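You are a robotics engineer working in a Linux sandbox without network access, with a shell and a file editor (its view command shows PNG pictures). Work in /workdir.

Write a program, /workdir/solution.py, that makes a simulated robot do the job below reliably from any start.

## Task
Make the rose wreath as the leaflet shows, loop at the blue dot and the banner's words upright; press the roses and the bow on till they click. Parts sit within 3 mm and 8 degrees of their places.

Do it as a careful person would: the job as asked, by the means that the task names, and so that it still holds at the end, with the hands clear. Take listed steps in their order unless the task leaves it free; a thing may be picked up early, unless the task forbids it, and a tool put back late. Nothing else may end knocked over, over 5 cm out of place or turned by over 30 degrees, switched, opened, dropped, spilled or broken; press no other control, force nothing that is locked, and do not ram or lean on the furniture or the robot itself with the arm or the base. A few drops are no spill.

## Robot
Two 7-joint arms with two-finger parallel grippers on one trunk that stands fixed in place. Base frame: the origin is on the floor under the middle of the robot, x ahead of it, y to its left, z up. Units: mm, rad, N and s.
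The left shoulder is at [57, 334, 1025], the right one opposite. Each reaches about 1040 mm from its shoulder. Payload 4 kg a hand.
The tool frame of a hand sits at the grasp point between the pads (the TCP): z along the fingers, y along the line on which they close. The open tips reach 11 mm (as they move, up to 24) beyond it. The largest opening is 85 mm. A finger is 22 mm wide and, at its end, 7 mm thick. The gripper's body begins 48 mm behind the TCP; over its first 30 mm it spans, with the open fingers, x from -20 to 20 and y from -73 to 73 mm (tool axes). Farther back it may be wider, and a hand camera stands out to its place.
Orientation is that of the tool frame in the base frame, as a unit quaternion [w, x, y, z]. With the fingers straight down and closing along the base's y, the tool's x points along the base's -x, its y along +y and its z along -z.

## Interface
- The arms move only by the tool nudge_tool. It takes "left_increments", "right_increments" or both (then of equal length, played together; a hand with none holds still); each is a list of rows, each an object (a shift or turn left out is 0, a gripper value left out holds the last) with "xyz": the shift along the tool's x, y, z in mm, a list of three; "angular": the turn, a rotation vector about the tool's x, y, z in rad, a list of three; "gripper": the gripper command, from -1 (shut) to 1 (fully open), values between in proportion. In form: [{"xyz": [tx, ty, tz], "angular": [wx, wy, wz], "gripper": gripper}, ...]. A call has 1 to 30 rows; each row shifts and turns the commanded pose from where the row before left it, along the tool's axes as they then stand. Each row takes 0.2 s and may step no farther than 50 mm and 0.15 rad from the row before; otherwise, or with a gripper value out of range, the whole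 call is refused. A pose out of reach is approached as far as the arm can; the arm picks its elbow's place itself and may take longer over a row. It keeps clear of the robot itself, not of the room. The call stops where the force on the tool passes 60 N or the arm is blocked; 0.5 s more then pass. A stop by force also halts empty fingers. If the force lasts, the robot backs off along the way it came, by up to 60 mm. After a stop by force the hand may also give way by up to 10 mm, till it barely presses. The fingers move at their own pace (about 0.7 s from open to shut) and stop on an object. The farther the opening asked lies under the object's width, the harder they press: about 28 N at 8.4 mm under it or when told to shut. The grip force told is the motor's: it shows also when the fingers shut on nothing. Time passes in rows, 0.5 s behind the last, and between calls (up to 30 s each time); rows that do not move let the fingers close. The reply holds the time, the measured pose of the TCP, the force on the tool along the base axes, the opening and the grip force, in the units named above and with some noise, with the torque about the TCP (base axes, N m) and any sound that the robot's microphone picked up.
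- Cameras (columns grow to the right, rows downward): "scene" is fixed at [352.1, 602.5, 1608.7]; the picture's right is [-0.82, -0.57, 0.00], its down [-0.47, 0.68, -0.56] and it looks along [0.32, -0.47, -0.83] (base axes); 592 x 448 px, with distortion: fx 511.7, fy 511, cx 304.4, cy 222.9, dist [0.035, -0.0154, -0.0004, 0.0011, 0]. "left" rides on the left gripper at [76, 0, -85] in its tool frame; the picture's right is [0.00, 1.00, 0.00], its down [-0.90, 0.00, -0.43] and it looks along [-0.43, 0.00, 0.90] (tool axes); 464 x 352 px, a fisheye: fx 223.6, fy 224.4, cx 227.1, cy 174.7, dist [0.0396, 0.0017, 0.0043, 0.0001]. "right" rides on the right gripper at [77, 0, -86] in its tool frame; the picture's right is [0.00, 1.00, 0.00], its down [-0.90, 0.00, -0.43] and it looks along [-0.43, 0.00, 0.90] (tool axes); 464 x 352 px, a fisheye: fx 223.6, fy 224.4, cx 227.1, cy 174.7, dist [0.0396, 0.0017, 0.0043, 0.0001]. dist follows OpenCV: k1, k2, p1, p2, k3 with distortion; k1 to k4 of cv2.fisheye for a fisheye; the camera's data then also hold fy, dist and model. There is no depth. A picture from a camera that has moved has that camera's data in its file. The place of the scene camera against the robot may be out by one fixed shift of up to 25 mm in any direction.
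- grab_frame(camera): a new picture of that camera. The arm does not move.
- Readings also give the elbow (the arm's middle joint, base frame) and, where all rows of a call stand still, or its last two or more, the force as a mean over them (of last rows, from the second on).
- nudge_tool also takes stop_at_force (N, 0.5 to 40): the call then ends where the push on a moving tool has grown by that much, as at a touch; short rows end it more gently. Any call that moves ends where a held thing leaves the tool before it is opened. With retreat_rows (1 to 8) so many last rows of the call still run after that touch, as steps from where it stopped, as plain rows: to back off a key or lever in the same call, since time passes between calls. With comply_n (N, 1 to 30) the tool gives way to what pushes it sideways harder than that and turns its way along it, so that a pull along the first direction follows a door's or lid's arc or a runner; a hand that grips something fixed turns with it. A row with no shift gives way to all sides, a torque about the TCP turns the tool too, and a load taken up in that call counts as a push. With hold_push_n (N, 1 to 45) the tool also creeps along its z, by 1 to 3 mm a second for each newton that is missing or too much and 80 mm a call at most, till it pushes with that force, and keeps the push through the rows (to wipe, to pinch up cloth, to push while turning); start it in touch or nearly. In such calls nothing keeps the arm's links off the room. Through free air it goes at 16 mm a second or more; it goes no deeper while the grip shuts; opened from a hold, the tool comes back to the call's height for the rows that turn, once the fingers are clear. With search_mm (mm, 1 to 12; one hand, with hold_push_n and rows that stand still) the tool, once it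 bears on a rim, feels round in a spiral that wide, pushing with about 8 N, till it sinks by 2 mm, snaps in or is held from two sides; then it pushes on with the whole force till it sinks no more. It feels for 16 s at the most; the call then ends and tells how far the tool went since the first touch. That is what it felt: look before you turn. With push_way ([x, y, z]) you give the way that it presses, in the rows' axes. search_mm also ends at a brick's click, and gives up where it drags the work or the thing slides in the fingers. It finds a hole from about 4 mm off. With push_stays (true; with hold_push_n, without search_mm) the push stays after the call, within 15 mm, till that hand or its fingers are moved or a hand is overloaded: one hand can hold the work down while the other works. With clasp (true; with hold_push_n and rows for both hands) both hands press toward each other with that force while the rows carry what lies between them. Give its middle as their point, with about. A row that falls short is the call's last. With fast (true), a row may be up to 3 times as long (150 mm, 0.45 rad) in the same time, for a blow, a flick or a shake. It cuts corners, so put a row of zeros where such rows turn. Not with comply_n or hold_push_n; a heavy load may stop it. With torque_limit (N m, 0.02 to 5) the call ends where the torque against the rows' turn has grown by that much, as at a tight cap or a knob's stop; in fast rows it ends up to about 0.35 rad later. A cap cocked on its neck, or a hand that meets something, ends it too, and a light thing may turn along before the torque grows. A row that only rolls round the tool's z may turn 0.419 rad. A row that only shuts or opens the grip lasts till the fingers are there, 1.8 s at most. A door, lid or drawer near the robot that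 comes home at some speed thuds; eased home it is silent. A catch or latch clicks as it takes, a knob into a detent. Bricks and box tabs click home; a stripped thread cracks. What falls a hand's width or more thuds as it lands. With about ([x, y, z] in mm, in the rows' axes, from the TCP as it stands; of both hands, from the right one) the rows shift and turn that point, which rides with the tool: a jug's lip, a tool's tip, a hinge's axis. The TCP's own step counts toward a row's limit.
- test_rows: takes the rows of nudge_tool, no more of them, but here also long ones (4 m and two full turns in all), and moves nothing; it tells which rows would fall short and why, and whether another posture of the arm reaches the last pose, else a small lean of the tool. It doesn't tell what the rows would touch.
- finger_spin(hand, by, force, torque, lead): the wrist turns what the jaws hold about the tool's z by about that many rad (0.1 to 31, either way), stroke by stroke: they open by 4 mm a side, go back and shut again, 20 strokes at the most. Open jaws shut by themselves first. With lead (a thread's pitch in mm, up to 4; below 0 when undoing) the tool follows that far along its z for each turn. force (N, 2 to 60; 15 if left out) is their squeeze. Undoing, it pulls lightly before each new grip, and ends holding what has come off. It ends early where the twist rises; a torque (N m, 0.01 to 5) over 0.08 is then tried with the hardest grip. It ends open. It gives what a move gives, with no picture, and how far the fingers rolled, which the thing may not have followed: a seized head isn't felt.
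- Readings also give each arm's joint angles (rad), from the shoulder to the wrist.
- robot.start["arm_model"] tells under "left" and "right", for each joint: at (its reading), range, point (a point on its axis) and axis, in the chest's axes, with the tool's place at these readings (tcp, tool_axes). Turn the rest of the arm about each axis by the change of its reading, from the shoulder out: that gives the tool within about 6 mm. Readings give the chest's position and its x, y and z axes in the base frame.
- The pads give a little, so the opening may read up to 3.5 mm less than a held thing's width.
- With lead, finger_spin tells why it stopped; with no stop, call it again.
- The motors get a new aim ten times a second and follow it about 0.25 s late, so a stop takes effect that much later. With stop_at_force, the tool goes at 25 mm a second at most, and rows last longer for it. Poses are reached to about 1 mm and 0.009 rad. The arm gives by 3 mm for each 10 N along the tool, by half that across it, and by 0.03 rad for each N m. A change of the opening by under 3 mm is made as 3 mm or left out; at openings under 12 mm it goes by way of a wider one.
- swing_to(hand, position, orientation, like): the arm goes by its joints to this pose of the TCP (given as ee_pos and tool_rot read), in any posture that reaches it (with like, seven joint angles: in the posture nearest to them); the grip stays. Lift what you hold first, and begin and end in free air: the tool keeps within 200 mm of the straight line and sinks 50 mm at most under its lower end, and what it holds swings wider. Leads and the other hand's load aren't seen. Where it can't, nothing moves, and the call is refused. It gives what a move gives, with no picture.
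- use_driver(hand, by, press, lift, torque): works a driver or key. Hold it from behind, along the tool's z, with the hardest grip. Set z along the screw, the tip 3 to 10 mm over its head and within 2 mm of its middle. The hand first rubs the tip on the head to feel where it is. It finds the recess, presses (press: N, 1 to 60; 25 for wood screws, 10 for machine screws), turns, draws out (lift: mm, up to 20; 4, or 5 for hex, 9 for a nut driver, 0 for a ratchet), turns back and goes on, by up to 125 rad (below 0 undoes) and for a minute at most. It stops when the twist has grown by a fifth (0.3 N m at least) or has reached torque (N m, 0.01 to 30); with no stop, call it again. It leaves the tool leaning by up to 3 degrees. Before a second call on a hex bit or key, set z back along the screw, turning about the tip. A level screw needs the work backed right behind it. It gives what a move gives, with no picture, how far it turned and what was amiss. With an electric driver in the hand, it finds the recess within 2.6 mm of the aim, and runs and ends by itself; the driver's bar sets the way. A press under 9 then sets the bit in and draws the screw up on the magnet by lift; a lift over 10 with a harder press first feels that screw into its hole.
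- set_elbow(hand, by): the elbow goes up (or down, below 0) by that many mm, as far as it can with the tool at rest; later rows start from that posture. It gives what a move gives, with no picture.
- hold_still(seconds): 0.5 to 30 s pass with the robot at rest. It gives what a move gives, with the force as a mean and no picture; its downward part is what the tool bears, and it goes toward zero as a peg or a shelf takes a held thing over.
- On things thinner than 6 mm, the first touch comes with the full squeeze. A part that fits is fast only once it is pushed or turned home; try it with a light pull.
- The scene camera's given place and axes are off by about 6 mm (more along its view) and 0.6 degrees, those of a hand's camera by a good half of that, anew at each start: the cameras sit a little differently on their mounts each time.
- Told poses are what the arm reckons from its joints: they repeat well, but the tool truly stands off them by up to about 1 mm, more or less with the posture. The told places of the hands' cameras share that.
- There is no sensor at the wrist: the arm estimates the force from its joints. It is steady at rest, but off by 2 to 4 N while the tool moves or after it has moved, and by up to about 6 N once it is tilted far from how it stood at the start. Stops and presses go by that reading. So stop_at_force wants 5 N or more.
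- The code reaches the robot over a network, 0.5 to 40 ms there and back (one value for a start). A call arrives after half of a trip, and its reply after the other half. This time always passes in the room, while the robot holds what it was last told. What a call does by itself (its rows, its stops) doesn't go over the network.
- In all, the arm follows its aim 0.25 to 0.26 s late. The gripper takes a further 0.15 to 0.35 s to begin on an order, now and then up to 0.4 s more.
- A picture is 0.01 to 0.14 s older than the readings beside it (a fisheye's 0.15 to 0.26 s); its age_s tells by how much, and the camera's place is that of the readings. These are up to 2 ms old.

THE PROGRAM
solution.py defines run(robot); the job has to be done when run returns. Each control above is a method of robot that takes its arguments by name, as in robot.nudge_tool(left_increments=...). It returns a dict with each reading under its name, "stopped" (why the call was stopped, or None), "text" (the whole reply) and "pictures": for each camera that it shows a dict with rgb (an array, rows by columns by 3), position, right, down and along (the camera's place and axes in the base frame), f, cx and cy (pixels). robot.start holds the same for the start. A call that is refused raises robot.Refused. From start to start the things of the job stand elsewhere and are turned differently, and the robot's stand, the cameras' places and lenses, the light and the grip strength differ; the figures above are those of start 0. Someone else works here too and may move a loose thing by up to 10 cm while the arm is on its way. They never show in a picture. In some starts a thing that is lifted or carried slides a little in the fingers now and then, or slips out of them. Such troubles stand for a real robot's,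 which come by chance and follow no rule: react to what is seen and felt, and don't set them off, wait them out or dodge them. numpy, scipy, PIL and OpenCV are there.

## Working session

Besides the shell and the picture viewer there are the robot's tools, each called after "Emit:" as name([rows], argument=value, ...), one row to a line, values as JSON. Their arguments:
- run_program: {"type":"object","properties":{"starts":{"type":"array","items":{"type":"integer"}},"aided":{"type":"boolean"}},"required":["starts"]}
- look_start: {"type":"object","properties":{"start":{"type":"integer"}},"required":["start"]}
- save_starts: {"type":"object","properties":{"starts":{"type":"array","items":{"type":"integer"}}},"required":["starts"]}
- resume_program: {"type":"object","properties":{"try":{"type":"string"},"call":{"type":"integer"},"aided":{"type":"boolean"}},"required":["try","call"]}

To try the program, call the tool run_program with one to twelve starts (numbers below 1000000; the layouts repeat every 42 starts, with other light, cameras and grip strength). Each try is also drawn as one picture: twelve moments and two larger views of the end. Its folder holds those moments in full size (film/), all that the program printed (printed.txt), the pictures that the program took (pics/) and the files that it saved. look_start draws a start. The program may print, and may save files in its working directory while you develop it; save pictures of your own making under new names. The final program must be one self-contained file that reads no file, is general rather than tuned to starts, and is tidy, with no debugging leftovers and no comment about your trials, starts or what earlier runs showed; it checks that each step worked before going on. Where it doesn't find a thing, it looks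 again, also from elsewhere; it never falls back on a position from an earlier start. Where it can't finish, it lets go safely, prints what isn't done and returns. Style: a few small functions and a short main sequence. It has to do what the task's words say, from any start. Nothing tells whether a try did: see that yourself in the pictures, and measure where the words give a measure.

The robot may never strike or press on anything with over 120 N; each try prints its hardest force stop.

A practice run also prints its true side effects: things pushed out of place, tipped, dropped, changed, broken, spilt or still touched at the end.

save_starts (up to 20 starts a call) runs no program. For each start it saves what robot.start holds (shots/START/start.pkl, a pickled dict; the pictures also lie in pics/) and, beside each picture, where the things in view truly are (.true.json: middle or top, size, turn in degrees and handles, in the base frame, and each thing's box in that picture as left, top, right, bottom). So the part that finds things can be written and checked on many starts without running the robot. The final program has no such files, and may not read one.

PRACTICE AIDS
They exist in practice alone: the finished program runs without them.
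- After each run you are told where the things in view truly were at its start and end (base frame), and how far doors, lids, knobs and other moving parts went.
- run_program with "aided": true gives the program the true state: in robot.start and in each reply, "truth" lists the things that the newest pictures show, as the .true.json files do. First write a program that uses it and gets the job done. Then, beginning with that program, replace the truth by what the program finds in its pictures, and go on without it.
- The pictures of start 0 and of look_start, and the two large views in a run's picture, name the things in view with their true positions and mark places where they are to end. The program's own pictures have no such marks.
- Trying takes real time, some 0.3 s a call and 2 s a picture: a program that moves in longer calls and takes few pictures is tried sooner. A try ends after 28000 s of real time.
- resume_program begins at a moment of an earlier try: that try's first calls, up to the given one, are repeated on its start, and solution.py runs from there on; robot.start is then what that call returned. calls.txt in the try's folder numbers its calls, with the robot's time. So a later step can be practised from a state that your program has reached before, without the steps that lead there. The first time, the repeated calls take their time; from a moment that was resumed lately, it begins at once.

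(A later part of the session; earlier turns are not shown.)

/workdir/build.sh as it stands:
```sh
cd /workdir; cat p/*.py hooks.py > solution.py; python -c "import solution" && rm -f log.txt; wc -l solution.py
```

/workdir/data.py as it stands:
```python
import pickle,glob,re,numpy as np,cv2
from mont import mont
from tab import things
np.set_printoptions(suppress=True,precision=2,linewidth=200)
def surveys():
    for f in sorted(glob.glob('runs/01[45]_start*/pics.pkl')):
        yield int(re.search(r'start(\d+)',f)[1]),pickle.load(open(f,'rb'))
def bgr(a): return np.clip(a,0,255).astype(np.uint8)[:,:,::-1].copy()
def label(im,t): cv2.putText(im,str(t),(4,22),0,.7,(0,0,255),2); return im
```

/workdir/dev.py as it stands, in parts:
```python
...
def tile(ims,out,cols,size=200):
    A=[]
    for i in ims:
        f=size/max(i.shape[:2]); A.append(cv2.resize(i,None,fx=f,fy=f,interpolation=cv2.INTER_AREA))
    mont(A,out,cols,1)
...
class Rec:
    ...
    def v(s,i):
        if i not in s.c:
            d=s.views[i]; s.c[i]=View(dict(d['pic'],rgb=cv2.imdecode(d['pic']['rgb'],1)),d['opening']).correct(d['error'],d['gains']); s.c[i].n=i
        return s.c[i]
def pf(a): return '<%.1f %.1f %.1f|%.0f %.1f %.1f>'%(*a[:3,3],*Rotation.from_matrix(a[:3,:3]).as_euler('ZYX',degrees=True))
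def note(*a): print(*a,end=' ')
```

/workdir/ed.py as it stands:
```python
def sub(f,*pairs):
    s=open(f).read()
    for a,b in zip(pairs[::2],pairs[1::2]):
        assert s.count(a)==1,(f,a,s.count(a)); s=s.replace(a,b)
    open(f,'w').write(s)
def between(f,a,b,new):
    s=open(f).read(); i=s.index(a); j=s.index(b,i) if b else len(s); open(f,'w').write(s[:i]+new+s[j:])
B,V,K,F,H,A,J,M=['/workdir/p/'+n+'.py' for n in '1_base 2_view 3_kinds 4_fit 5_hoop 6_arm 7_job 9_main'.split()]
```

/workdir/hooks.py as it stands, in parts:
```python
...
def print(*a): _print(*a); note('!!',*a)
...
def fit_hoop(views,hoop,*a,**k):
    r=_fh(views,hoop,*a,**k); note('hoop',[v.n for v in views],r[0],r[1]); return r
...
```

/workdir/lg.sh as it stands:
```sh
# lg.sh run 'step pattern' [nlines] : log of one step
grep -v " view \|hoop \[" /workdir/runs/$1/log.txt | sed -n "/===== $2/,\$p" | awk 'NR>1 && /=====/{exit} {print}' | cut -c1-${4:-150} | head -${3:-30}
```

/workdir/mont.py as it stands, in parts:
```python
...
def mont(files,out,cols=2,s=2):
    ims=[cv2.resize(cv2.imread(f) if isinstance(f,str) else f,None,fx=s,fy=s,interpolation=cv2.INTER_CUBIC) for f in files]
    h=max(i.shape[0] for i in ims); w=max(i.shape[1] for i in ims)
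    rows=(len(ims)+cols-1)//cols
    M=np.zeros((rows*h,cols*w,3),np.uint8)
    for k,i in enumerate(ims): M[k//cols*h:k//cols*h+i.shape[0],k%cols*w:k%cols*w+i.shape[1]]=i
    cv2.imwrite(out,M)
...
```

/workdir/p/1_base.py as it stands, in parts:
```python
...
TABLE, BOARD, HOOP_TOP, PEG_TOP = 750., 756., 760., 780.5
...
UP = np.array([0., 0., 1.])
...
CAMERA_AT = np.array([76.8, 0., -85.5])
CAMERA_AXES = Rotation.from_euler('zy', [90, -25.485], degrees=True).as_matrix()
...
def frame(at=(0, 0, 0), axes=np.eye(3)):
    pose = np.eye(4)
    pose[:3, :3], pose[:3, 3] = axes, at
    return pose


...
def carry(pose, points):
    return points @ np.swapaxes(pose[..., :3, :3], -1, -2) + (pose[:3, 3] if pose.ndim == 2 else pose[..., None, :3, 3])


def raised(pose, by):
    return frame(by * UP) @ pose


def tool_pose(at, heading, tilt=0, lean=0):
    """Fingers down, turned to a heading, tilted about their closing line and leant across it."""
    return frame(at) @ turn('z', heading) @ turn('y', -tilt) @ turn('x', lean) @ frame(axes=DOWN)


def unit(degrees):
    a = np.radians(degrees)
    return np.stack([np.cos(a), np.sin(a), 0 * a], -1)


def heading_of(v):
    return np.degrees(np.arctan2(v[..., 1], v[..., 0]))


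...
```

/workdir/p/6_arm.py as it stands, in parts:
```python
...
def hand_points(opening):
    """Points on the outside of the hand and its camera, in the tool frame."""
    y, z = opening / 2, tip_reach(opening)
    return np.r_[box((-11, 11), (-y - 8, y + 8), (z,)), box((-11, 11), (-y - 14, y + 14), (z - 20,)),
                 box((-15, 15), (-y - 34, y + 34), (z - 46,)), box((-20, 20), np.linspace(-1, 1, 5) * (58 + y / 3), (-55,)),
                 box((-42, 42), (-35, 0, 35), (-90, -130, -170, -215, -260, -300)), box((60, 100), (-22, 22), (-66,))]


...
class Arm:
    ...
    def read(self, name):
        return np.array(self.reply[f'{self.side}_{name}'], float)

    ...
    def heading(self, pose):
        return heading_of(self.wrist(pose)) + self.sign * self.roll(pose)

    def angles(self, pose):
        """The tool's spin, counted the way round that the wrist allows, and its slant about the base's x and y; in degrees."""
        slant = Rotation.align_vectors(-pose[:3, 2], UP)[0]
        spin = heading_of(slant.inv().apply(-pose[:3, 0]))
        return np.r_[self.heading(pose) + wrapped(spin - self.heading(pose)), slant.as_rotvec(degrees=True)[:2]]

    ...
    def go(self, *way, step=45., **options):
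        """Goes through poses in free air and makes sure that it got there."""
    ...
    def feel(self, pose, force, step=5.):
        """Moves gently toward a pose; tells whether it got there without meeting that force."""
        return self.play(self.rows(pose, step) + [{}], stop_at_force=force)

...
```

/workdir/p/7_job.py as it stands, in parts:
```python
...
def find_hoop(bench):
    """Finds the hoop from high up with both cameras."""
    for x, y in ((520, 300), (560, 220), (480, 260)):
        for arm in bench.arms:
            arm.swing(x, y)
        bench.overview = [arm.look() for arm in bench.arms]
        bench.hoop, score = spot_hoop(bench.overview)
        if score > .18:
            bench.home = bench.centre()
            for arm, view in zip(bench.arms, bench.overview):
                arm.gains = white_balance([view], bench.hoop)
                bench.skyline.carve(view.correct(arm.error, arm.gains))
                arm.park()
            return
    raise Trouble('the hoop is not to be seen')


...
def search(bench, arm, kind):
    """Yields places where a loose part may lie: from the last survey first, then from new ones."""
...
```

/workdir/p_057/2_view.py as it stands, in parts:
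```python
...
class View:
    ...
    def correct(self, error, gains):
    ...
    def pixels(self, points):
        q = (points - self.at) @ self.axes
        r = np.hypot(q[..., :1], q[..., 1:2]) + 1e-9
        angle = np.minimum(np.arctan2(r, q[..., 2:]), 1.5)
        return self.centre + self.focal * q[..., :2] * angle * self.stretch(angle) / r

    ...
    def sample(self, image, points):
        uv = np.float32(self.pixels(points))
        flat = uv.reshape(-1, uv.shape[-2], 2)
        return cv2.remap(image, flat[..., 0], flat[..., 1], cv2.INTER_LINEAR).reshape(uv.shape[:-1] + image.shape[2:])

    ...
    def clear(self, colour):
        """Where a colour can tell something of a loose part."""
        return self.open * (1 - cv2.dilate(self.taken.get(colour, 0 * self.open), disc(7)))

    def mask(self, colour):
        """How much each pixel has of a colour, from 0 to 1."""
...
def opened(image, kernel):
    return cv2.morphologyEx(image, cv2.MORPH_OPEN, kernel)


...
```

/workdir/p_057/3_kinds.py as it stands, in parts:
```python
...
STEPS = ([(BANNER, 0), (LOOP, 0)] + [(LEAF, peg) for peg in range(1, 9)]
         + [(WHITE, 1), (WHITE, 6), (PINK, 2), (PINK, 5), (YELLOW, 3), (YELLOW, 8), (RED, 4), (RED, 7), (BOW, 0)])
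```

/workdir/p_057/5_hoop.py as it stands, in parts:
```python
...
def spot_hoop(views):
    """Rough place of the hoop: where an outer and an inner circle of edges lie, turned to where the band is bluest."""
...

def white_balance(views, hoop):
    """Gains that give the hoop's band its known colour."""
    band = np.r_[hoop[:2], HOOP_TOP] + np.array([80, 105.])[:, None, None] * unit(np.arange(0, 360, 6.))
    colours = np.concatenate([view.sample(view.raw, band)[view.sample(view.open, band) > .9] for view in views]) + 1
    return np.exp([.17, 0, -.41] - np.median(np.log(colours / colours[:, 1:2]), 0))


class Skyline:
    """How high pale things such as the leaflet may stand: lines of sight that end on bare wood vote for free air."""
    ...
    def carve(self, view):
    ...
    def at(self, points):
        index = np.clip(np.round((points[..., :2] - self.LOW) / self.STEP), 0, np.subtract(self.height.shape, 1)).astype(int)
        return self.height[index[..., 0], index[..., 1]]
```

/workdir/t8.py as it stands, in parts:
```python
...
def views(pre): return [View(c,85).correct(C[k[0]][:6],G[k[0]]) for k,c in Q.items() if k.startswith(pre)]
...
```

```bash
cd /workdir; python - <<'E'
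from ed import *
between(A,"    def rows(self, pose, step=45.):","    def go(self",'''    def line(self, start, end, step):
        """Poses along a straight line, turning the way round that the wrist allows."""
        first, last = (np.r_[pose[:3, 3], self.angles(pose)] for pose in (start, end))
        count = int(max(np.linalg.norm((last - first)[:3]) / step, abs(last - first)[3:].sum() / 8)) + 1
        return [frame(x[:3], Rotation.from_rotvec([*x[4:], 0], degrees=True).as_matrix()) @ tool_pose([0, 0, 0], x[3])
                for x in np.linspace(first, last, count + 1)]

    def rows(self, pose, step=45.):
        way, self.pose = self.line(self.pose, pose, step), pose
        return [{'xyz': step[:3, 3].tolist(), 'angular': Rotation.from_matrix(step[:3, :3]).as_rotvec().tolist()}
                for step in (np.linalg.inv(a) @ b for a, b in zip(way, way[1:]))]

''')
between(A,"    def travel(self","    def feel(",'''    def detour(self, start, end):
        """Poses nearer to the robot by way of which the hand keeps clear of tall things; none if the straight way is clear."""
        def cost(between):
            poses = np.concatenate([self.line(a, b, 15) for a, b in zip([start] + between, between + [end])])
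            points = carry(poses, hand_points(self.read('opening')))
            return np.maximum(0, self.skyline.at(points) + 10 - points[..., 2]).max(1).sum() + len(poses) / 2

        limits = np.arange(max(start[0, 3], end[0, 3]), 480, -40)
        return min(([frame([x - pose[0, 3], 0, 0]) @ pose for pose in (start, end) if pose[0, 3] > x] for x in limits), key=cost, default=[])

    def travel(self, pose, height=875.):
        """Up, across at a height of the TCP, and down. A wrist that is bent nearly to its stop is eased first."""
        def above(end):
            over = raised(end, height - end[2, 3])
            wrist = self.wrist(over)
            return [frame(-max(0, np.linalg.norm(wrist) - 722) * unit(heading_of(wrist))) @ over] if end[2, 3] < height else []

        if self.read('joint angles')[5] > 1.9:
            self.go(tool_pose(self.pose[:3, 3] + 30 * UP, self.heading(self.pose)))
        up, down = [self.pose] + above(self.pose), above(pose) + [pose]
        between = self.detour(up[-1], down[0])
        if between: note('detour', up[-1], down[0], between[0][0, 3])
        self.go(*up[1:], *between, *down)

''')
between(J,"def search(bench, arm, kind):","    side = bench.home",'''def search(bench, arm, kind):
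    """Yields places where a loose part may lie: the likeliest of the last survey first, then those of new ones."""
    arm.leads.get(kind, [])[[step for step, _ in STEPS[len(bench.done):]].count(kind) + 1:] = []
''')
E
cat > t51.py <<'E'
import sys,time
from dev import *
class R: start={f'{s}_{n}':v for s in ('left','right') for n,v in (('ee_pos',[0,0,0]),('tool_rot',[0,0,1,0]),('opening',58))}
for run in sys.argv[1:]:
    r=Rec(run); sk=Skyline(); sk.height=r.sky; last={}
    arms={s:Arm(R,s,sk) for s in ('left','right')}; n=0; t=time.time()
    for i,d in enumerate(r.views):
        p=d['pic']; axes=np.array([p['right'],p['down'],p['along']]).T
        tool=frame(p['position'],Rotation.from_matrix(axes@CAMERA_AXES.T).as_matrix())@frame(-CAMERA_AT); a=arms[d['side']]
        pts=carry(tool,hand_points(d['opening'])); g=sk.at(pts); own=np.where(g>815,g-pts[:,2],0).max()
        if own>0: print(run,'c',d['call'],'AT',pf(tool),round(own))
        if d['side'] in last:
            A,Bp=(raised(x,max(0,875-x[2,3])) for x in (last[d['side']],tool))
            pts=carry(np.array(a.line(A,Bp,15)),hand_points(58)); s=(sk.at(pts)-pts[...,2]).max()
            b=a.detour(A,Bp)
            if b or s>0:
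                pts=carry(np.concatenate([a.line(x,y,15) for x,y in zip([A]+b,b+[Bp])]),hand_points(58))
                print(run,'c',d['call'],A[:3,3].round(),Bp[:3,3].round(),round(s),[x[0,3].round() for x in b],round((sk.at(pts)-pts[...,2]).max()))
        last[d['side']]=tool
    print(run,(time.time()-t)/len(r.views))
E
python t51.py 061_start263 055_start2 054_start19 061_start267 | cut -c1-160 | head -60
```

```text
061_start263 c 326 AT <871.6 -343.9 841.0|143 29.9 -179.9> 9
061_start263 c 326 [ 836. -390.  875.] [ 872. -344.  875.] -6 [np.float64(832.0), np.float64(832.0)] -25
061_start263 c 370 AT <647.0 -463.9 886.4|128 10.0 180.0> 14
061_start263 c 370 [ 764. -220.  890.] [ 647. -464.  886.] 14 [np.float64(604.0), np.float64(604.0)] 14
061_start263 c 373 [ 647. -464.  886.] [ 581. -436.  875.] 46 [np.float64(527.0), np.float64(527.0)] 14
061_start263 c 452 [ 558. -468.  886.] [ 586. -436.  875.] 26 [np.float64(546.0), np.float64(546.0)] -56
061_start263 0.007201181368881397
055_start2 c 313 [594. -80. 875.] [ 846. -481.  875.] 108 [np.float64(766.0)] -15
055_start2 c 315 AT <702.8 -582.3 846.5|98 20.0 -179.9> 7
055_start2 c 317 AT <758.0 -561.2 844.1|97 30.2 -179.8> 6
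055_start2 c 326 [ 655. -339.  875.] [ 664. -266.  875.] 1 [np.float64(624.0), np.float64(624.0)] -63
055_start2 c 328 AT <679.5 -341.8 841.7|22 -0.1 179.7> 26
055_start2 c 328 [ 664. -266.  875.] [ 679. -342.  875.] 9 [np.float64(639.0), np.float64(639.0)] -7
055_start2 c 330 AT <673.3 -269.0 815.7|84 11.1 172.4> 14
055_start2 c 330 [ 679. -342.  875.] [ 673. -269.  875.] 14 [np.float64(639.0), np.float64(639.0)] -7
055_start2 c 339 AT <676.0 -275.0 784.2|83 12.7 172.6> 50
055_start2 c 365 AT <663.0 -341.9 784.9|27 -9.3 172.5> 6
055_start2 c 746 AT <707.0 -538.5 824.5|43 9.8 175.0> 11
055_start2 0.004531407910724019
054_start19 0.008354605475006554
061_start267 0.010700301951672658
```

```bash
cd /workdir; cat > t52.py <<'E'
import sys,time
from dev import *
class R: start={f'{s}_{n}':v for s in ('left','right') for n,v in (('ee_pos',[0,0,0]),('tool_rot',[0,0,1,0]),('opening',58))}
ims=[]
for run,upto in (('061_start263',328),('055_start2',312),('054_start19',1200)):
    r=Rec(run); sk=Skyline(); a=Arm(R,'right',sk)
    for i,d in enumerate(r.views):
        if d['call']<=upto and d['pic']['position'][2]>915 and d['opening']>25 and d['opening'] not in (42,43): sk.carve(r.v(i))
    im=cv2.applyColorMap(np.uint8(np.clip((sk.height-750)/290*255,0,255)),cv2.COLORMAP_JET); im=cv2.resize(im,None,fx=3,fy=3,interpolation=cv2.INTER_NEAREST)
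    px=lambda p:tuple(np.int32(((p[:2]-sk.LOW)/8*3+1)[::-1]))
    T=[r.v(i).tool for i,d in enumerate(r.views) if d['call']>upto-20 and d['call']<upto+60 and d['side']=='right']
    for A,Bp in zip(T,T[1:]):
        A,Bp=(raised(x,max(0,875-x[2,3])) for x in (A,Bp)); b=a.detour(A,Bp)
        cv2.line(im,px(A[:3,3]),px(Bp[:3,3]),(255,255,255),1)
        if b: cv2.polylines(im,[np.array([px(x[:3,3]) for x in [A]+b+[Bp]])],False,(255,0,255),1)
    ims.append(im[::-1,::-1])
cv2.imwrite('v/a.png',np.vstack([np.hstack(ims[:2]),np.hstack([ims[2],ims[2]*0])]))
E
python t52.py
```

```text
(no output)
```

View /workdir/v/a.png

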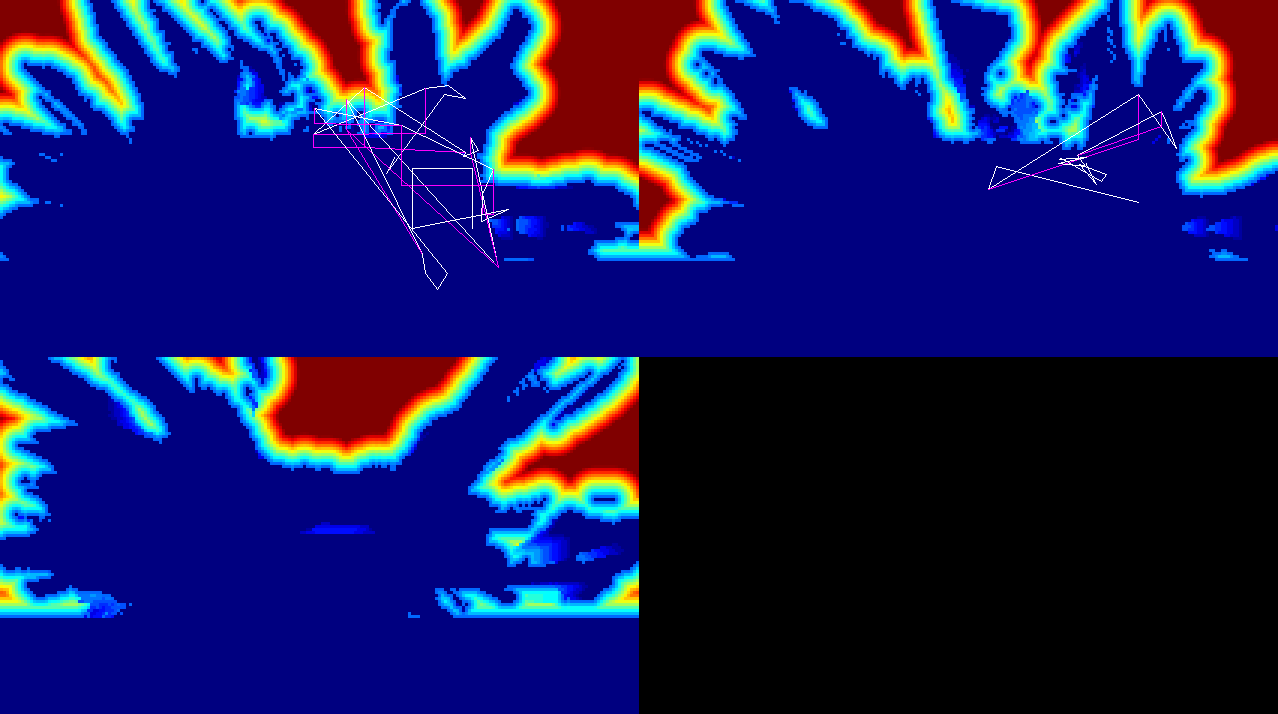

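```bash
cd /workdir; cat > t53.py <<'E'
import sys,time,os
from dev import *
ims=[]
for d in sorted(sum([glob.glob(f'runs/{p}*') for p in sys.argv[1:]],[])):
    r=Rec(os.path.basename(d))
    im=cv2.applyColorMap(np.uint8(np.clip((r.sky-750)/290*255,0,255)),cv2.COLORMAP_JET)[30:,20:-20][::-1,::-1]
    im=cv2.resize(im,None,fx=1.5,fy=1.5,interpolation=cv2.INTER_NEAREST); cv2.putText(im,d.split('_start')[1],(2,128),0,.5,(255,255,255),1); ims.append(im)
mont(ims,'v/a.png',5,1)
E
python t53.py 061 059 055 054
```

```text
(no output)
```

View /workdir/v/a.png

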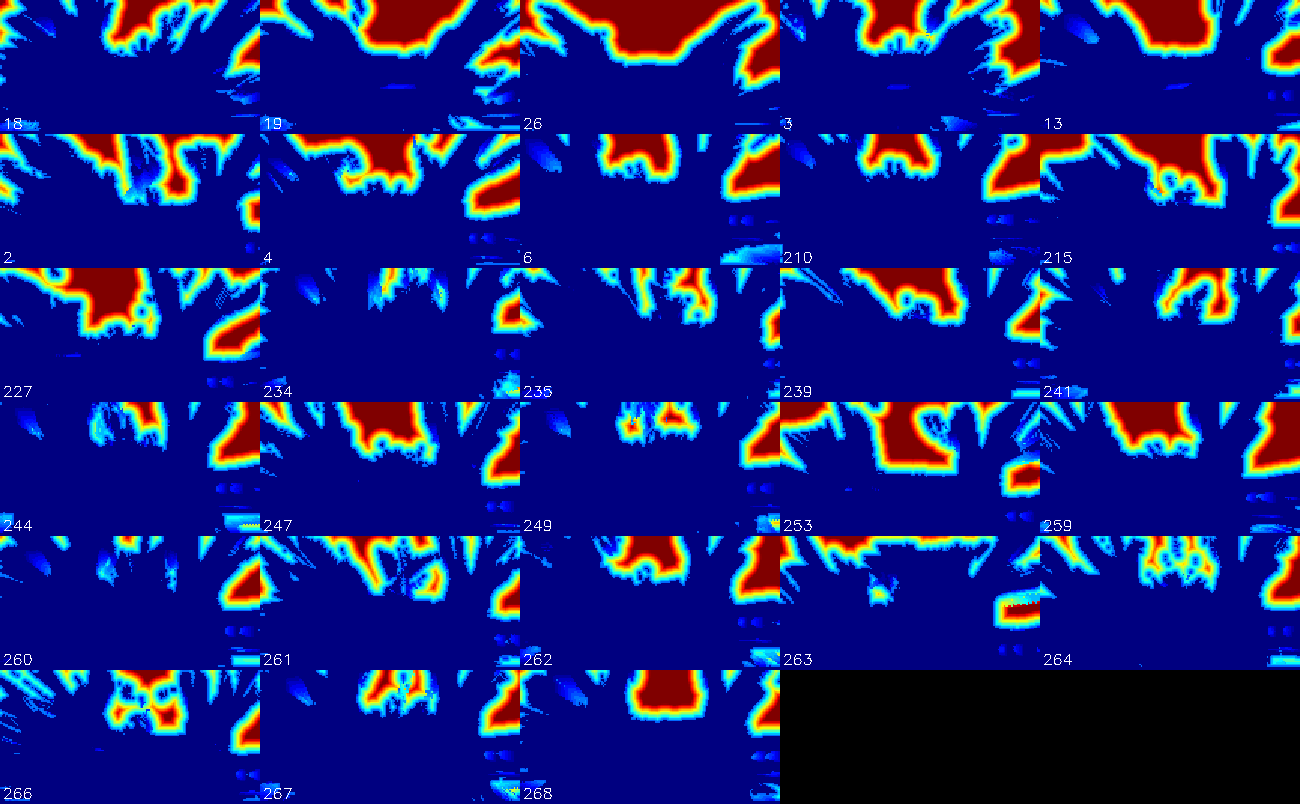

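```bash
cd /workdir; cat > t54.py <<'E'
import sys,time,os
from dev import *
ims=[]
for run,ids in (('061_start260',(0,1,2,4,8,11)),('059_start234',(0,1,2,4,8,11)),('061_start263',(0,1,2,4,8,11))):
    r=Rec(run); g={d['side']:d['gains'] for d in r.views}
    A,Bq=[],[]
    for i in ids:
        view=r.v(i); view.correct(r.views[i]['error'],g[r.views[i]['side']])
        pale = cv2.blur(view.mask('paper'), (5, 5))
        labels, _ = ndimage.label(opened(np.uint8((pale < .5) & (view.open > 0)), np.ones((21, 21))))
        vote = np.float32(np.where((labels > 0) & (np.bincount(labels.ravel()) > 6000)[labels], 1, -.5 * pale * view.open))
        A.append(bgr(view.rgb)); Bq.append(np.uint8(np.dstack([np.maximum(0,-vote*500).clip(0,255),np.maximum(0,vote*200),vote*0])))
    ims+=A+Bq
tile(ims,'v/a.png',6,215)
E
python t54.py
```

```text
(no output)
```

View /workdir/v/a.png

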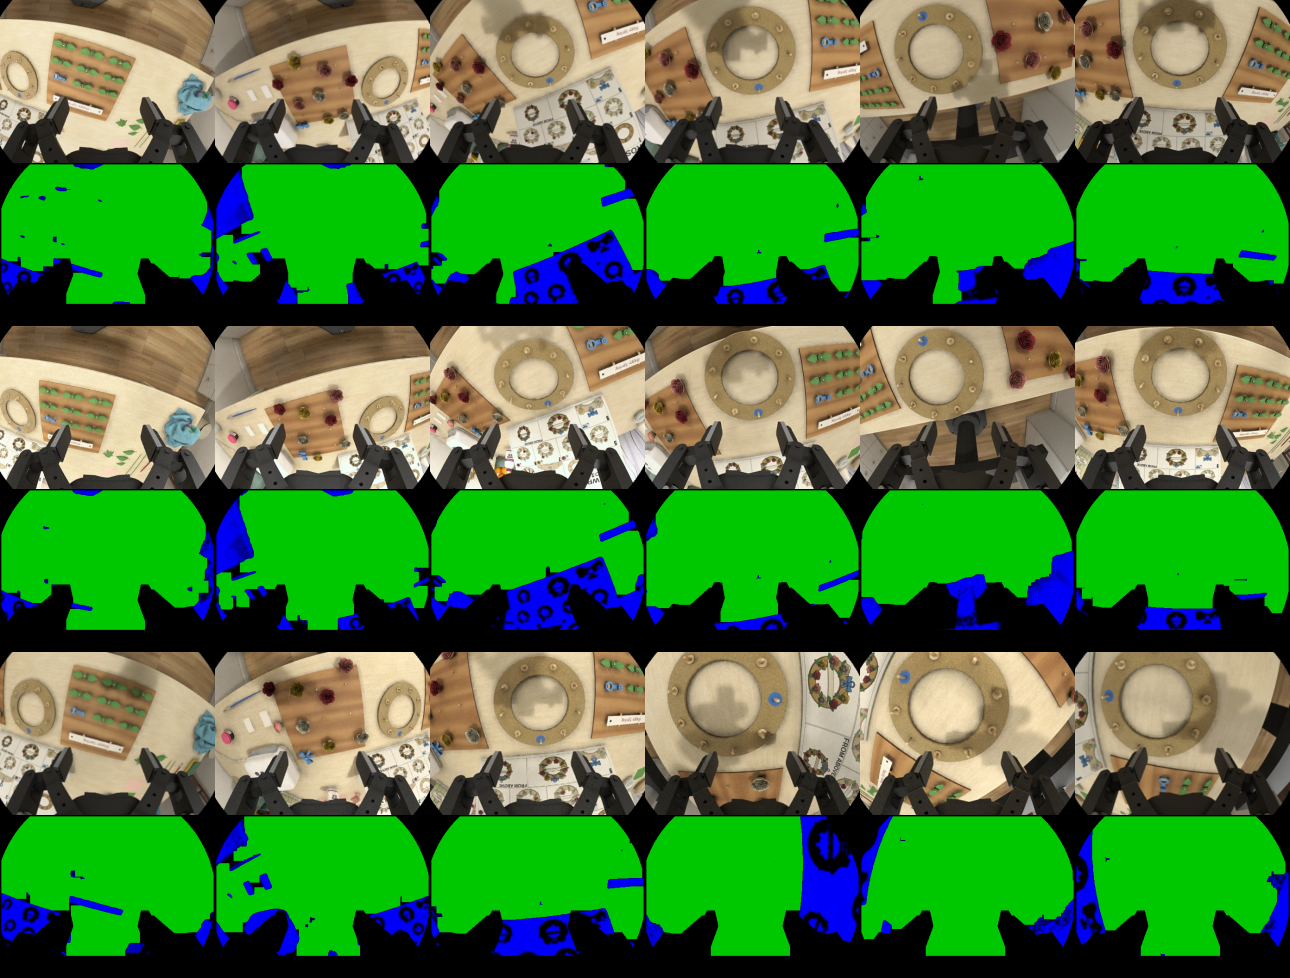

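```bash
cd /workdir; cat > t55.py <<'E'
import sys,time,os
from dev import *
def votes(view):
    pale = cv2.blur(view.mask('paper'), (5, 5))
    labels, _ = ndimage.label(opened(np.uint8((pale < .5) & (view.open > 0)), np.ones((21, 21))))
    return np.float32(np.where((labels > 0) & (np.bincount(labels.ravel()) > 6000)[labels], 1, -.5 * pale * view.open))
ims=[]
for run,x0,y0 in (('061_start260',681,-56),('059_start234',735,-73),('061_start263',587,11)):
    r=Rec(run); g={d['side']:d['gains'] for d in r.views}
    pts=np.array([(x0+170+h*.36,y0+y,750+h-20) for y in range(-90,91,15) for h in range(30,160,15)],float)
    sc=[]
    for i,d in enumerate(r.views):
        if d['call']>328 and '263' in run: break
        if i<2: continue
        v=r.v(i); q=pts[pts[:,2]<v.at[2]-40]; s=v.sample(votes(v),q); sc.append(((s>.5).sum(),(s<-.1).sum(),i,d['call'],d['side'],d['opening']))
    sc.sort(reverse=True); print(run,[tuple(x) for x in sc[:8]])
    A=[];Bq=[]
    for x in sc[:6]:
        view=r.v(x[2]); vote=votes(view); im=bgr(view.rgb).copy()
        for u in view.pixels(pts): cv2.circle(im,tuple(np.int32(u)),1,(0,0,255),-1)
        A.append(im); Bq.append(np.uint8(np.dstack([np.maximum(0,-vote*500).clip(0,255),np.maximum(0,vote*200),vote*0])))
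    ims+=A+Bq
tile(ims,'v/a.png',6,215)
E
python t55.py | sed 's/np.int64//g' | cut -c1-400
```

```text
061_start260 [((91), (1), 3, 19, 'right', 70.0), ((82), (0), 11, 36, 'left', 85.1), ((79), (1), 2, 10, 'right', 85.1), ((76), (0), 12, 38, 'left', 85.1), ((36), (1), 4, 21, 'right', 70.0), ((15), (0), 6, 25, 'right', 70.0), ((9), (0), 7, 27, 'right', 70.0), ((2), (0), 14, 42, 'left', 85.1)]
059_start234 [((86), (2), 2, 10, 'right', 85.1), ((64), (1), 11, 36, 'left', 85.1), ((62), (2), 3, 19, 'right', 70.1), ((51), (12), 12, 38, 'left', 85.1), ((20), (2), 4, 21, 'right', 70.1), ((3), (22), 126, 496, 'right', 42.9), ((0), (70), 19, 53, 'left', 85.1), ((0), (64), 81, 287, 'right', 84.8)]
061_start263 [((101), (1), 12, 31, 'left', 85.3), ((75), (0), 9, 25, 'left', 85.3), ((58), (2), 10, 27, 'left', 85.3), ((43), (21), 2, 10, 'right', 85.3), ((38), (10), 4, 14, 'right', 85.3), ((31), (10), 5, 16, 'right', 85.3), ((15), (26), 28, 89, 'left', 16.0), ((15), (4), 3, 12, 'right', 85.3)]
```

View /workdir/v/a.png

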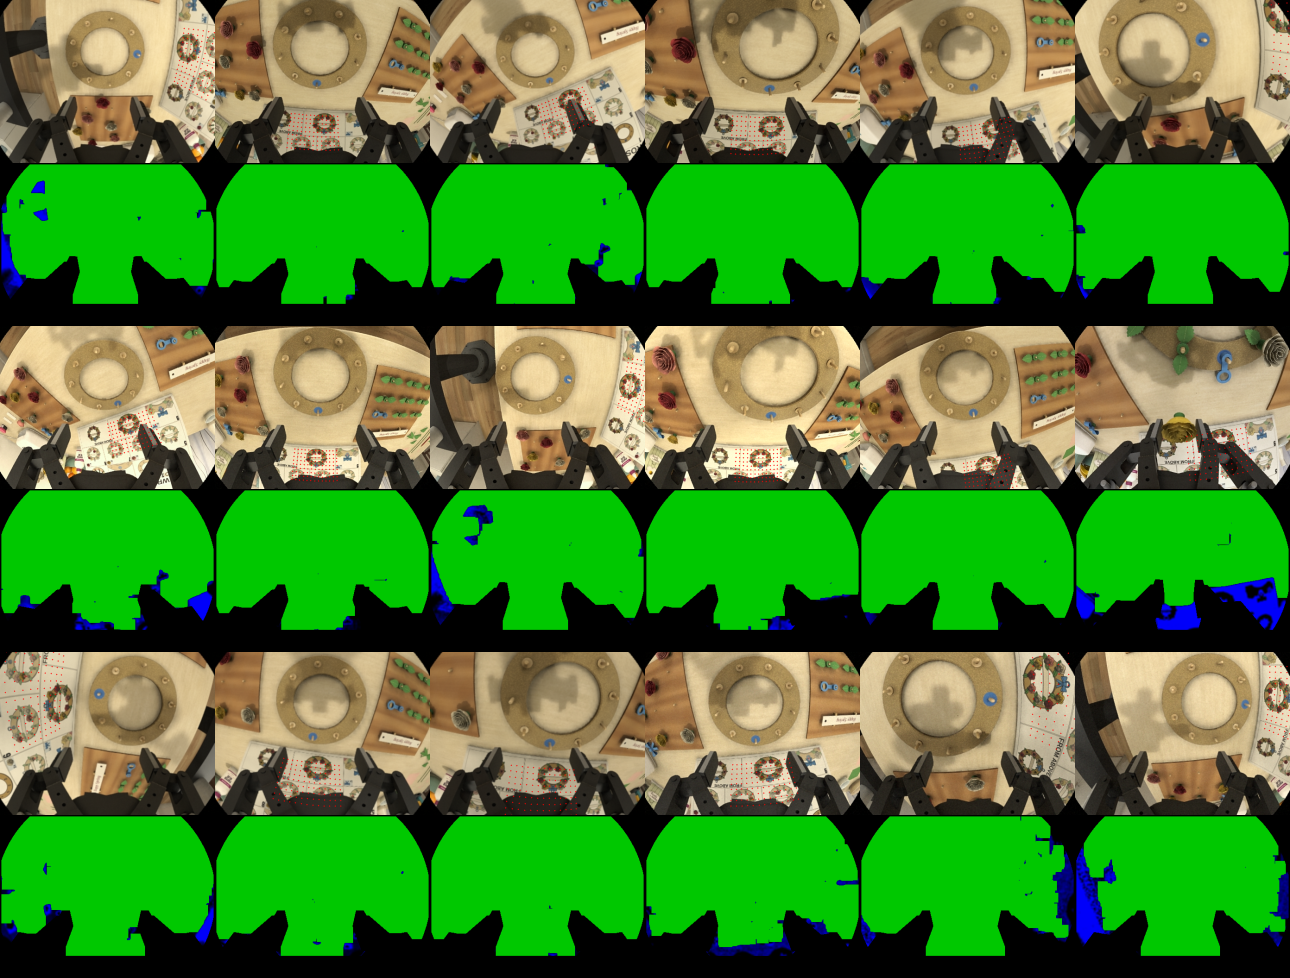

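```bash
cd /workdir; cat > t56.py <<'E'
import sys,time,os
from dev import *
for d in sorted(sum([glob.glob(f'runs/{p}*') for p in sys.argv[1:]],[])):
    r=Rec(os.path.basename(d)); fin={x['side']:x['gains'] for x in r.views}
    V=[r.v(0),r.v(1)]; H,_=spot_hoop(V); out=[]
    for v,s in zip(V,('left','right')):
        g=white_balance([v],H); h2,n=fit_hoop([deepcopy(v).correct(np.zeros(6),g)],H,(9,4,2,1.5)); g2=white_balance([v],h2)
        band = np.r_[H[:2], HOOP_TOP] + np.array([85,92,99.])[:, None, None] * unit(np.arange(0, 360, 3.))
        c=v.sample(v.raw, band)[v.sample(v.open, band) > .9]+1; g3=np.exp([.17, 0, -.41] - np.median(np.log(c / c[:, 1:2]), 0))
        i=next(i for i,x in enumerate(r.views) if i>1 and x['side']==s); w=r.v(i); g4=white_balance([w],spot_hoop([w])[0])
        out.append(' '.join('%4d%4d|'%tuple(100*np.log(x/fin[s])[[0,2]]) for x in (g,g2,g3,g4))+' %3d'%len(c))
    print(d[5:].ljust(13),*out)
E
python t56.py 061 059
```

```text
059_start210     1  -8|    1  -7|    1  -7|    0   0| 360    2  -7|    2  -8|    2  -8|    0   0| 360
059_start215     1  -6|    1  -6|    1  -6|    0   0| 207    0  -1|    0  -1|    0  -1|    0   0| 360
059_start227     1  -4|    1  -4|    1  -4|    0   0| 360    1  -6|    1  -6|    1  -6|    0   0| 300
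059_start234     2  -9|    3 -10|    2  -9|    0   0| 360    2  -9|    2  -6|    2  -7|    0  -1| 281
059_start235     3  -9|    3  -8|    3  -7|    0   0| 199    0  -1|    1  -1|    0  -1|    0   0| 360
059_start239     2  -7|    2  -7|    1  -7|    0   0| 296    1  -3|    1  -3|    0  -3|    0   0| 360
059_start241     2 -12|    2 -11|    2 -11|    0   0| 214    0  -3|    0  -3|    0  -3|    0   0| 291
059_start244     1  -7|    1  -8|    1  -8|    0   0| 360    1  -5|    1  -6|    1  -6|    0   0| 360
059_start247     2  -6|    2  -6|    2  -5|    0   0| 360    2  -7|    1  -3|    1  -6|    0   0| 360
059_start249     2 -10|    2  -9|    1  -9|    0  -1| 360    1  -6|    1  -7|    1  -7|    0  -1| 360
061_start253     1  -3|    1  -4|    1  -3|    0   0| 299    1  -4|    0  -3|    0  -3|    0   0| 360
061_start259     1  -4|    2  -4|    1  -4|    0   0| 360    2  -8|    2  -6|    2  -6|    0   0| 360
061_start260     1  -9|    2 -10|    1  -9|    0   0| 360    1  -8|    1  -5|    1  -6|    0   0| 360
061_start261     2  -8|    2  -6|    2  -7|    0   0| 239    0  -2|    0  -2|    0  -2|    0   0| 360
061_start262     2  -9|    1  -7|    1  -8|    0   0| 360    1  -7|    1  -7|    1  -6|    0   0| 360
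061_start263     2  -7|    1  -4|    2  -6|    0   0| 360    1  -5|    1  -5|    1  -4|    0   0| 360
061_start264     2  -8|    2  -7|    2  -7|    0   0| 360    1  -4|    1  -4|    1  -4|    0   0| 360
061_start266     1  -6|    1  -6|    1  -6|    0   0| 240    0  -3|    0  -2|    0  -2|    0   0| 360
061_start267     2 -11|    2  -9|    2 -10|    0   0| 360    1  -7|    1  -7|    1  -7|    0  -1| 331
061_start268     2  -9|    2  -8|    2  -9|    0   0| 347    1  -6|    1  -3|    1  -4|    0   0| 360
```

```bash
cd /workdir; cat > t57.py <<'E'
import sys,time,os
from dev import *
A=[]
for d in sorted(sum([glob.glob(f'runs/{p}*') for p in sys.argv[1:]],[])):
    r=Rec(os.path.basename(d)); fin={x['side']:x['gains'] for x in r.views}; out=[]
    for i,s in enumerate(('left','right')):
        v=r.v(i); c=cv2.blur(v.raw,(3,3))[v.open>0]+1; row=[]
        for lo,hi in ((60,80),(70,90),(50,95)):
            b=c[:,2]; m=(b>np.percentile(b,lo))&(b<np.percentile(b,hi))
            row+=list(100*np.median(np.log(c[m]*fin[s]/c[m][:,1:2]),0)[[0,2]])
        A.append(row+[np.percentile(c[:,0],85)])
A=np.array(A); print(len(A)); print(np.percentile(A,[0,5,50,95,100],axis=0).round(1))
E
python t57.py 061 059 045 054 055
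```

```text
76
[[  1.2 -28.4  -2.6 -28.   -0.  -28.  162.9]
 [  6.7 -24.7   5.1 -24.2   5.8 -24.  185.9]
 [  8.6 -20.1   8.2 -19.6   8.3 -19.7 228. ]
 [ 10.3 -18.5   9.9 -17.3   9.8 -17.7 255.1]
 [ 11.9 -15.8  11.5 -14.9  11.5 -14.7 255.8]]
```

```bash
cd /workdir; cat > t58.py <<'E'
import sys,time,os
from dev import *
def table_balance(view):
    c=cv2.blur(view.raw,(3,3))[view.open>0]+1
    low,high=np.percentile(c[:,2],(60,80)); c=c[(c[:,2]>=low)&(c[:,2]<=high)]
    return np.exp([.085,0,-.205]-np.median(np.log(c/c[:,1:2]),0))
ims=[]
def draw(sk,t):
    im=cv2.applyColorMap(np.uint8(np.clip((sk.height-750)/290*255,0,255)),cv2.COLORMAP_JET)[30:,30:-30][::-1,::-1]
    im=cv2.resize(im,None,fx=1.4,fy=1.4,interpolation=cv2.INTER_NEAREST); cv2.putText(im,t,(2,120),0,.5,(255,255,255),1); ims.append(im)
for d in sorted(sum([glob.glob(f'runs/{p}*') for p in sys.argv[1:]],[]))[::1]:
    r=Rec(os.path.basename(d)); fin={x['side']:(x['error'],x['gains']) for x in r.views}
    g={s:table_balance(r.v(i)) for i,s in enumerate(('left','right'))}
    early=[i for i,x in enumerate(r.views) if not x['error'].any()]
    sk=Skyline()
    for i in early:
        sk.carve(r.v(i).correct(np.zeros(6),g[r.views[i]['side']]))
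        if i==1: draw(sk,d.split('_start')[1])
    draw(sk,'table')
    sk=Skyline()
    for i in early: sk.carve(r.v(i).correct(*fin[r.views[i]['side']]))
    draw(sk,'final')
mont(ims,'v/a.png',6,1)
E
python t58.py 061 059_start23 059_start24
```

```text
(no output)
```

View /workdir/v/a.png

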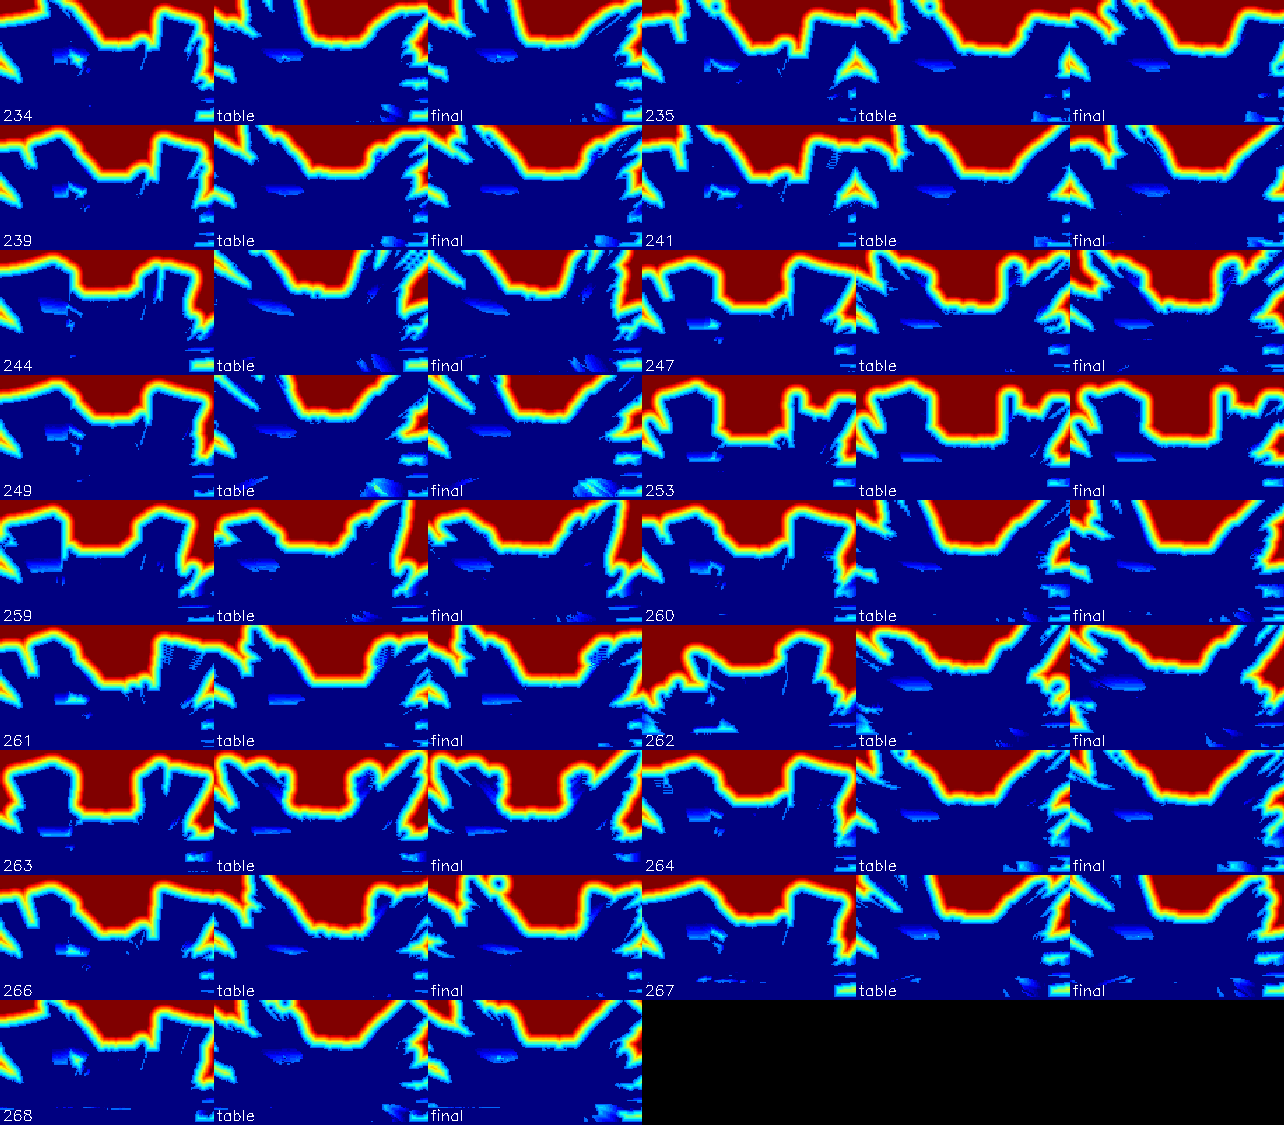

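```bash
cd /workdir; python - <<'E'
from ed import *
sub(H,"def white_balance(views, hoop):",'''def rough_balance(view):
    """Gains that give the table, the largest bright thing in a picture from high up, its known colour."""
    colours = cv2.blur(view.raw, (3, 3))[view.open > 0] + 1
    low, high = np.percentile(colours[:, 2], (60, 80))
    colours = colours[(colours[:, 2] >= low) & (colours[:, 2] <= high)]
    return np.exp([.085, 0, -.205] - np.median(np.log(colours / colours[:, 1:2]), 0))


def white_balance(views, hoop):''')
sub(J,"arm.gains = white_balance([view], bench.hoop)","arm.gains = rough_balance(view)")
E
sh build.sh; sh lg.sh 061_start267 'pink rose 5' 40 170 | grep -v "pinch\|tries"| head -24;  sh lg.sh 061_start267 'bow 0' 70 170| grep -v "pinch\|tries\|first\|plan"
```

```text
1640 solution.py
c411 ===== pink rose 5 t 557.00
c414 first <560.4 -282.9 754.7|22.6 0.2 0.4> 0.02
c414 plan pink rose <560.4 -282.9 754.7|22.6 0.2 0.4> 0.02 True 0.02 0.00 58 [-37.4 0.0 0.0]
c416 plan pink rose <560.3 -282.8 756.0|23.3 0.0 0.0> 0.02 True 0.00 0.00 58 [-36.7 0.0 0.0]
c427 gripped 41.50 5.80
c430 drift 2.24 0.60
c430 peg [-1.8 0.2 0.0] 0.61 [-0.4 -0.1 9.4]
c433 probe 0 [0.0 0.0 0.0] 1.77 [-0.4 0.4 3.9] 6.30
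c436 probe 1 [-1.5 0.2 -0.0] 1.96 [0.0 -0.1 2.6] 7.00
c440 probe 2 [-0.6 1.4 0.0] 1.80 [-1.0 0.5 2.7] 5.90
c443 probe 3 [0.9 1.2 0.0] 1.80 [-0.5 -0.2 3.2] 6.50
c448 probe 4 [1.5 -0.2 0.0] 1.70 [-0.9 0.6 4.0] 6.90
c451 probe 5 [0.6 -1.4 -0.0] 2.00 [-1.0 0.8 4.0] 6.30
c456 probe 6 [-0.9 -1.2 -0.0] 1.50 [-0.2 0.5 3.4] 6.00
c461 probe 7 [-2.9 0.4 -0.0] 1.30 [-0.1 0.7 3.4] 6.80
c466 probe 8 [-2.3 1.8 0.0] 0.50 [-1.2 1.9 1.3] 5.90
c467 seated -0.20 [-1.0 0.3 0.5]
c468 drift 4.24 0.46
c468 !! Peg 5: the pink rose has slid in the fingers.
c469 standing 19680 2.19 [np.float64(1.7), np.float64(2.3), np.float64(3.1), np.float64(3.4), np.float64(4.3), np.float64(5.5), np.float64(9.0), np.float64(9.9), np.float
c469 set down <651.2 -363.6 756.2|-45.2 1.2 1.6> [-105.0 1.9 -0.5]
c478 check <1.0 1.3 1.5|1.1 0.1 -0.7> 0.97
c478 peg [-0.8 0.0 0.0] 0.53 [0.3 1.6 9.4]
c481 first <648.5 -360.0 757.6|26.1 0.0 -0.0> 0.02
c643 ===== bow 0 t 873.30
c665 gripped 59.50 7.80
c666 standing 18960 1.06 [np.float64(0.2), np.float64(1.5), np.float64(1.8), np.float64(1.9), np.float64(2.9), np.float64(3.1), np.float64(4.1), np.float64(4.4), np.float
c666 set down <632.8 -291.9 756.2|-105.0 0.1 1.9> [-195.0 4.7 17.4]
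c700 gripped 16.00 7.50
c703 in hand <-2.9 -0.7 0.3|0.0 -1.4 -2.0> 0.04
c703 peg [0.5 0.0 0.0] 0.51 [-0.3 0.4 9.5]
c706 probe 0 [0.0 0.0 0.0] 3.58 [-1.6 -0.7 6.4] 8.40
c711 probe 1 [-0.1 1.5 0.0] 4.10 [-1.5 -0.2 4.5] 7.60
c716 probe 2 [1.2 0.8 0.3] 3.61 [-0.4 -0.4 5.3] 8.00
c721 probe 3 [1.3 -0.7 0.2] 3.90 [-1.2 0.0 6.0] 8.00
c724 probe 4 [0.1 -1.5 -0.0] -0.58 [0.6 -0.5 0.1] 7.60
c725 seated 0.42 [0.1 -0.3 1.9]
c726 in hand <-0.2 -0.1 0.6|0.1 0.4 0.2> 0.06
c726 on peg <-0.5 -1.2 2.4|0.2 0.3 0.2>
c729 check <-1.1 -0.1 1.5|-6.7 -0.2 -0.1> 0.05
c729 !! Peg 0: the bow does not sit right.
c736 check <-0.1 0.0 1.5|-6.7 -0.3 -0.0> 0.05
c757 gripped 16.00 9.20
c760 in hand <0.8 -1.1 0.6|-0.1 -1.4 -2.4> 0.04
c760 peg [0.8 0.2 0.0] 0.58 [-0.2 -0.1 9.5]
c763 probe 0 [0.0 0.0 0.0] 4.99 [-1.9 -1.6 6.9] 9.60
c766 probe 1 [-0.1 1.5 0.0] 4.93 [-1.2 -0.9 6.2] 9.60
c771 probe 2 [1.2 0.8 0.4] 5.30 [-1.3 -1.5 8.3] 9.40
c774 probe 3 [1.3 -0.7 0.4] 4.84 [-0.5 -0.8 7.2] 9.60
c777 probe 4 [0.1 -1.5 -0.0] 0.86 [0.2 0.5 1.3] 9.70
c778 seated 1.36 [0.2 -0.3 2.6]
c779 in hand <0.1 0.0 0.5|0.1 -0.6 0.1> 0.05
c779 on peg <-0.1 -0.8 3.7|0.2 -0.5 0.3>
c782 check <0.1 -0.2 1.5|-2.5 -0.0 0.0> 0.05
c785    event None snap 
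c785 press 7 1.15 [-4.2 -2.2 13.0] True
c788 end t 1104.70
```

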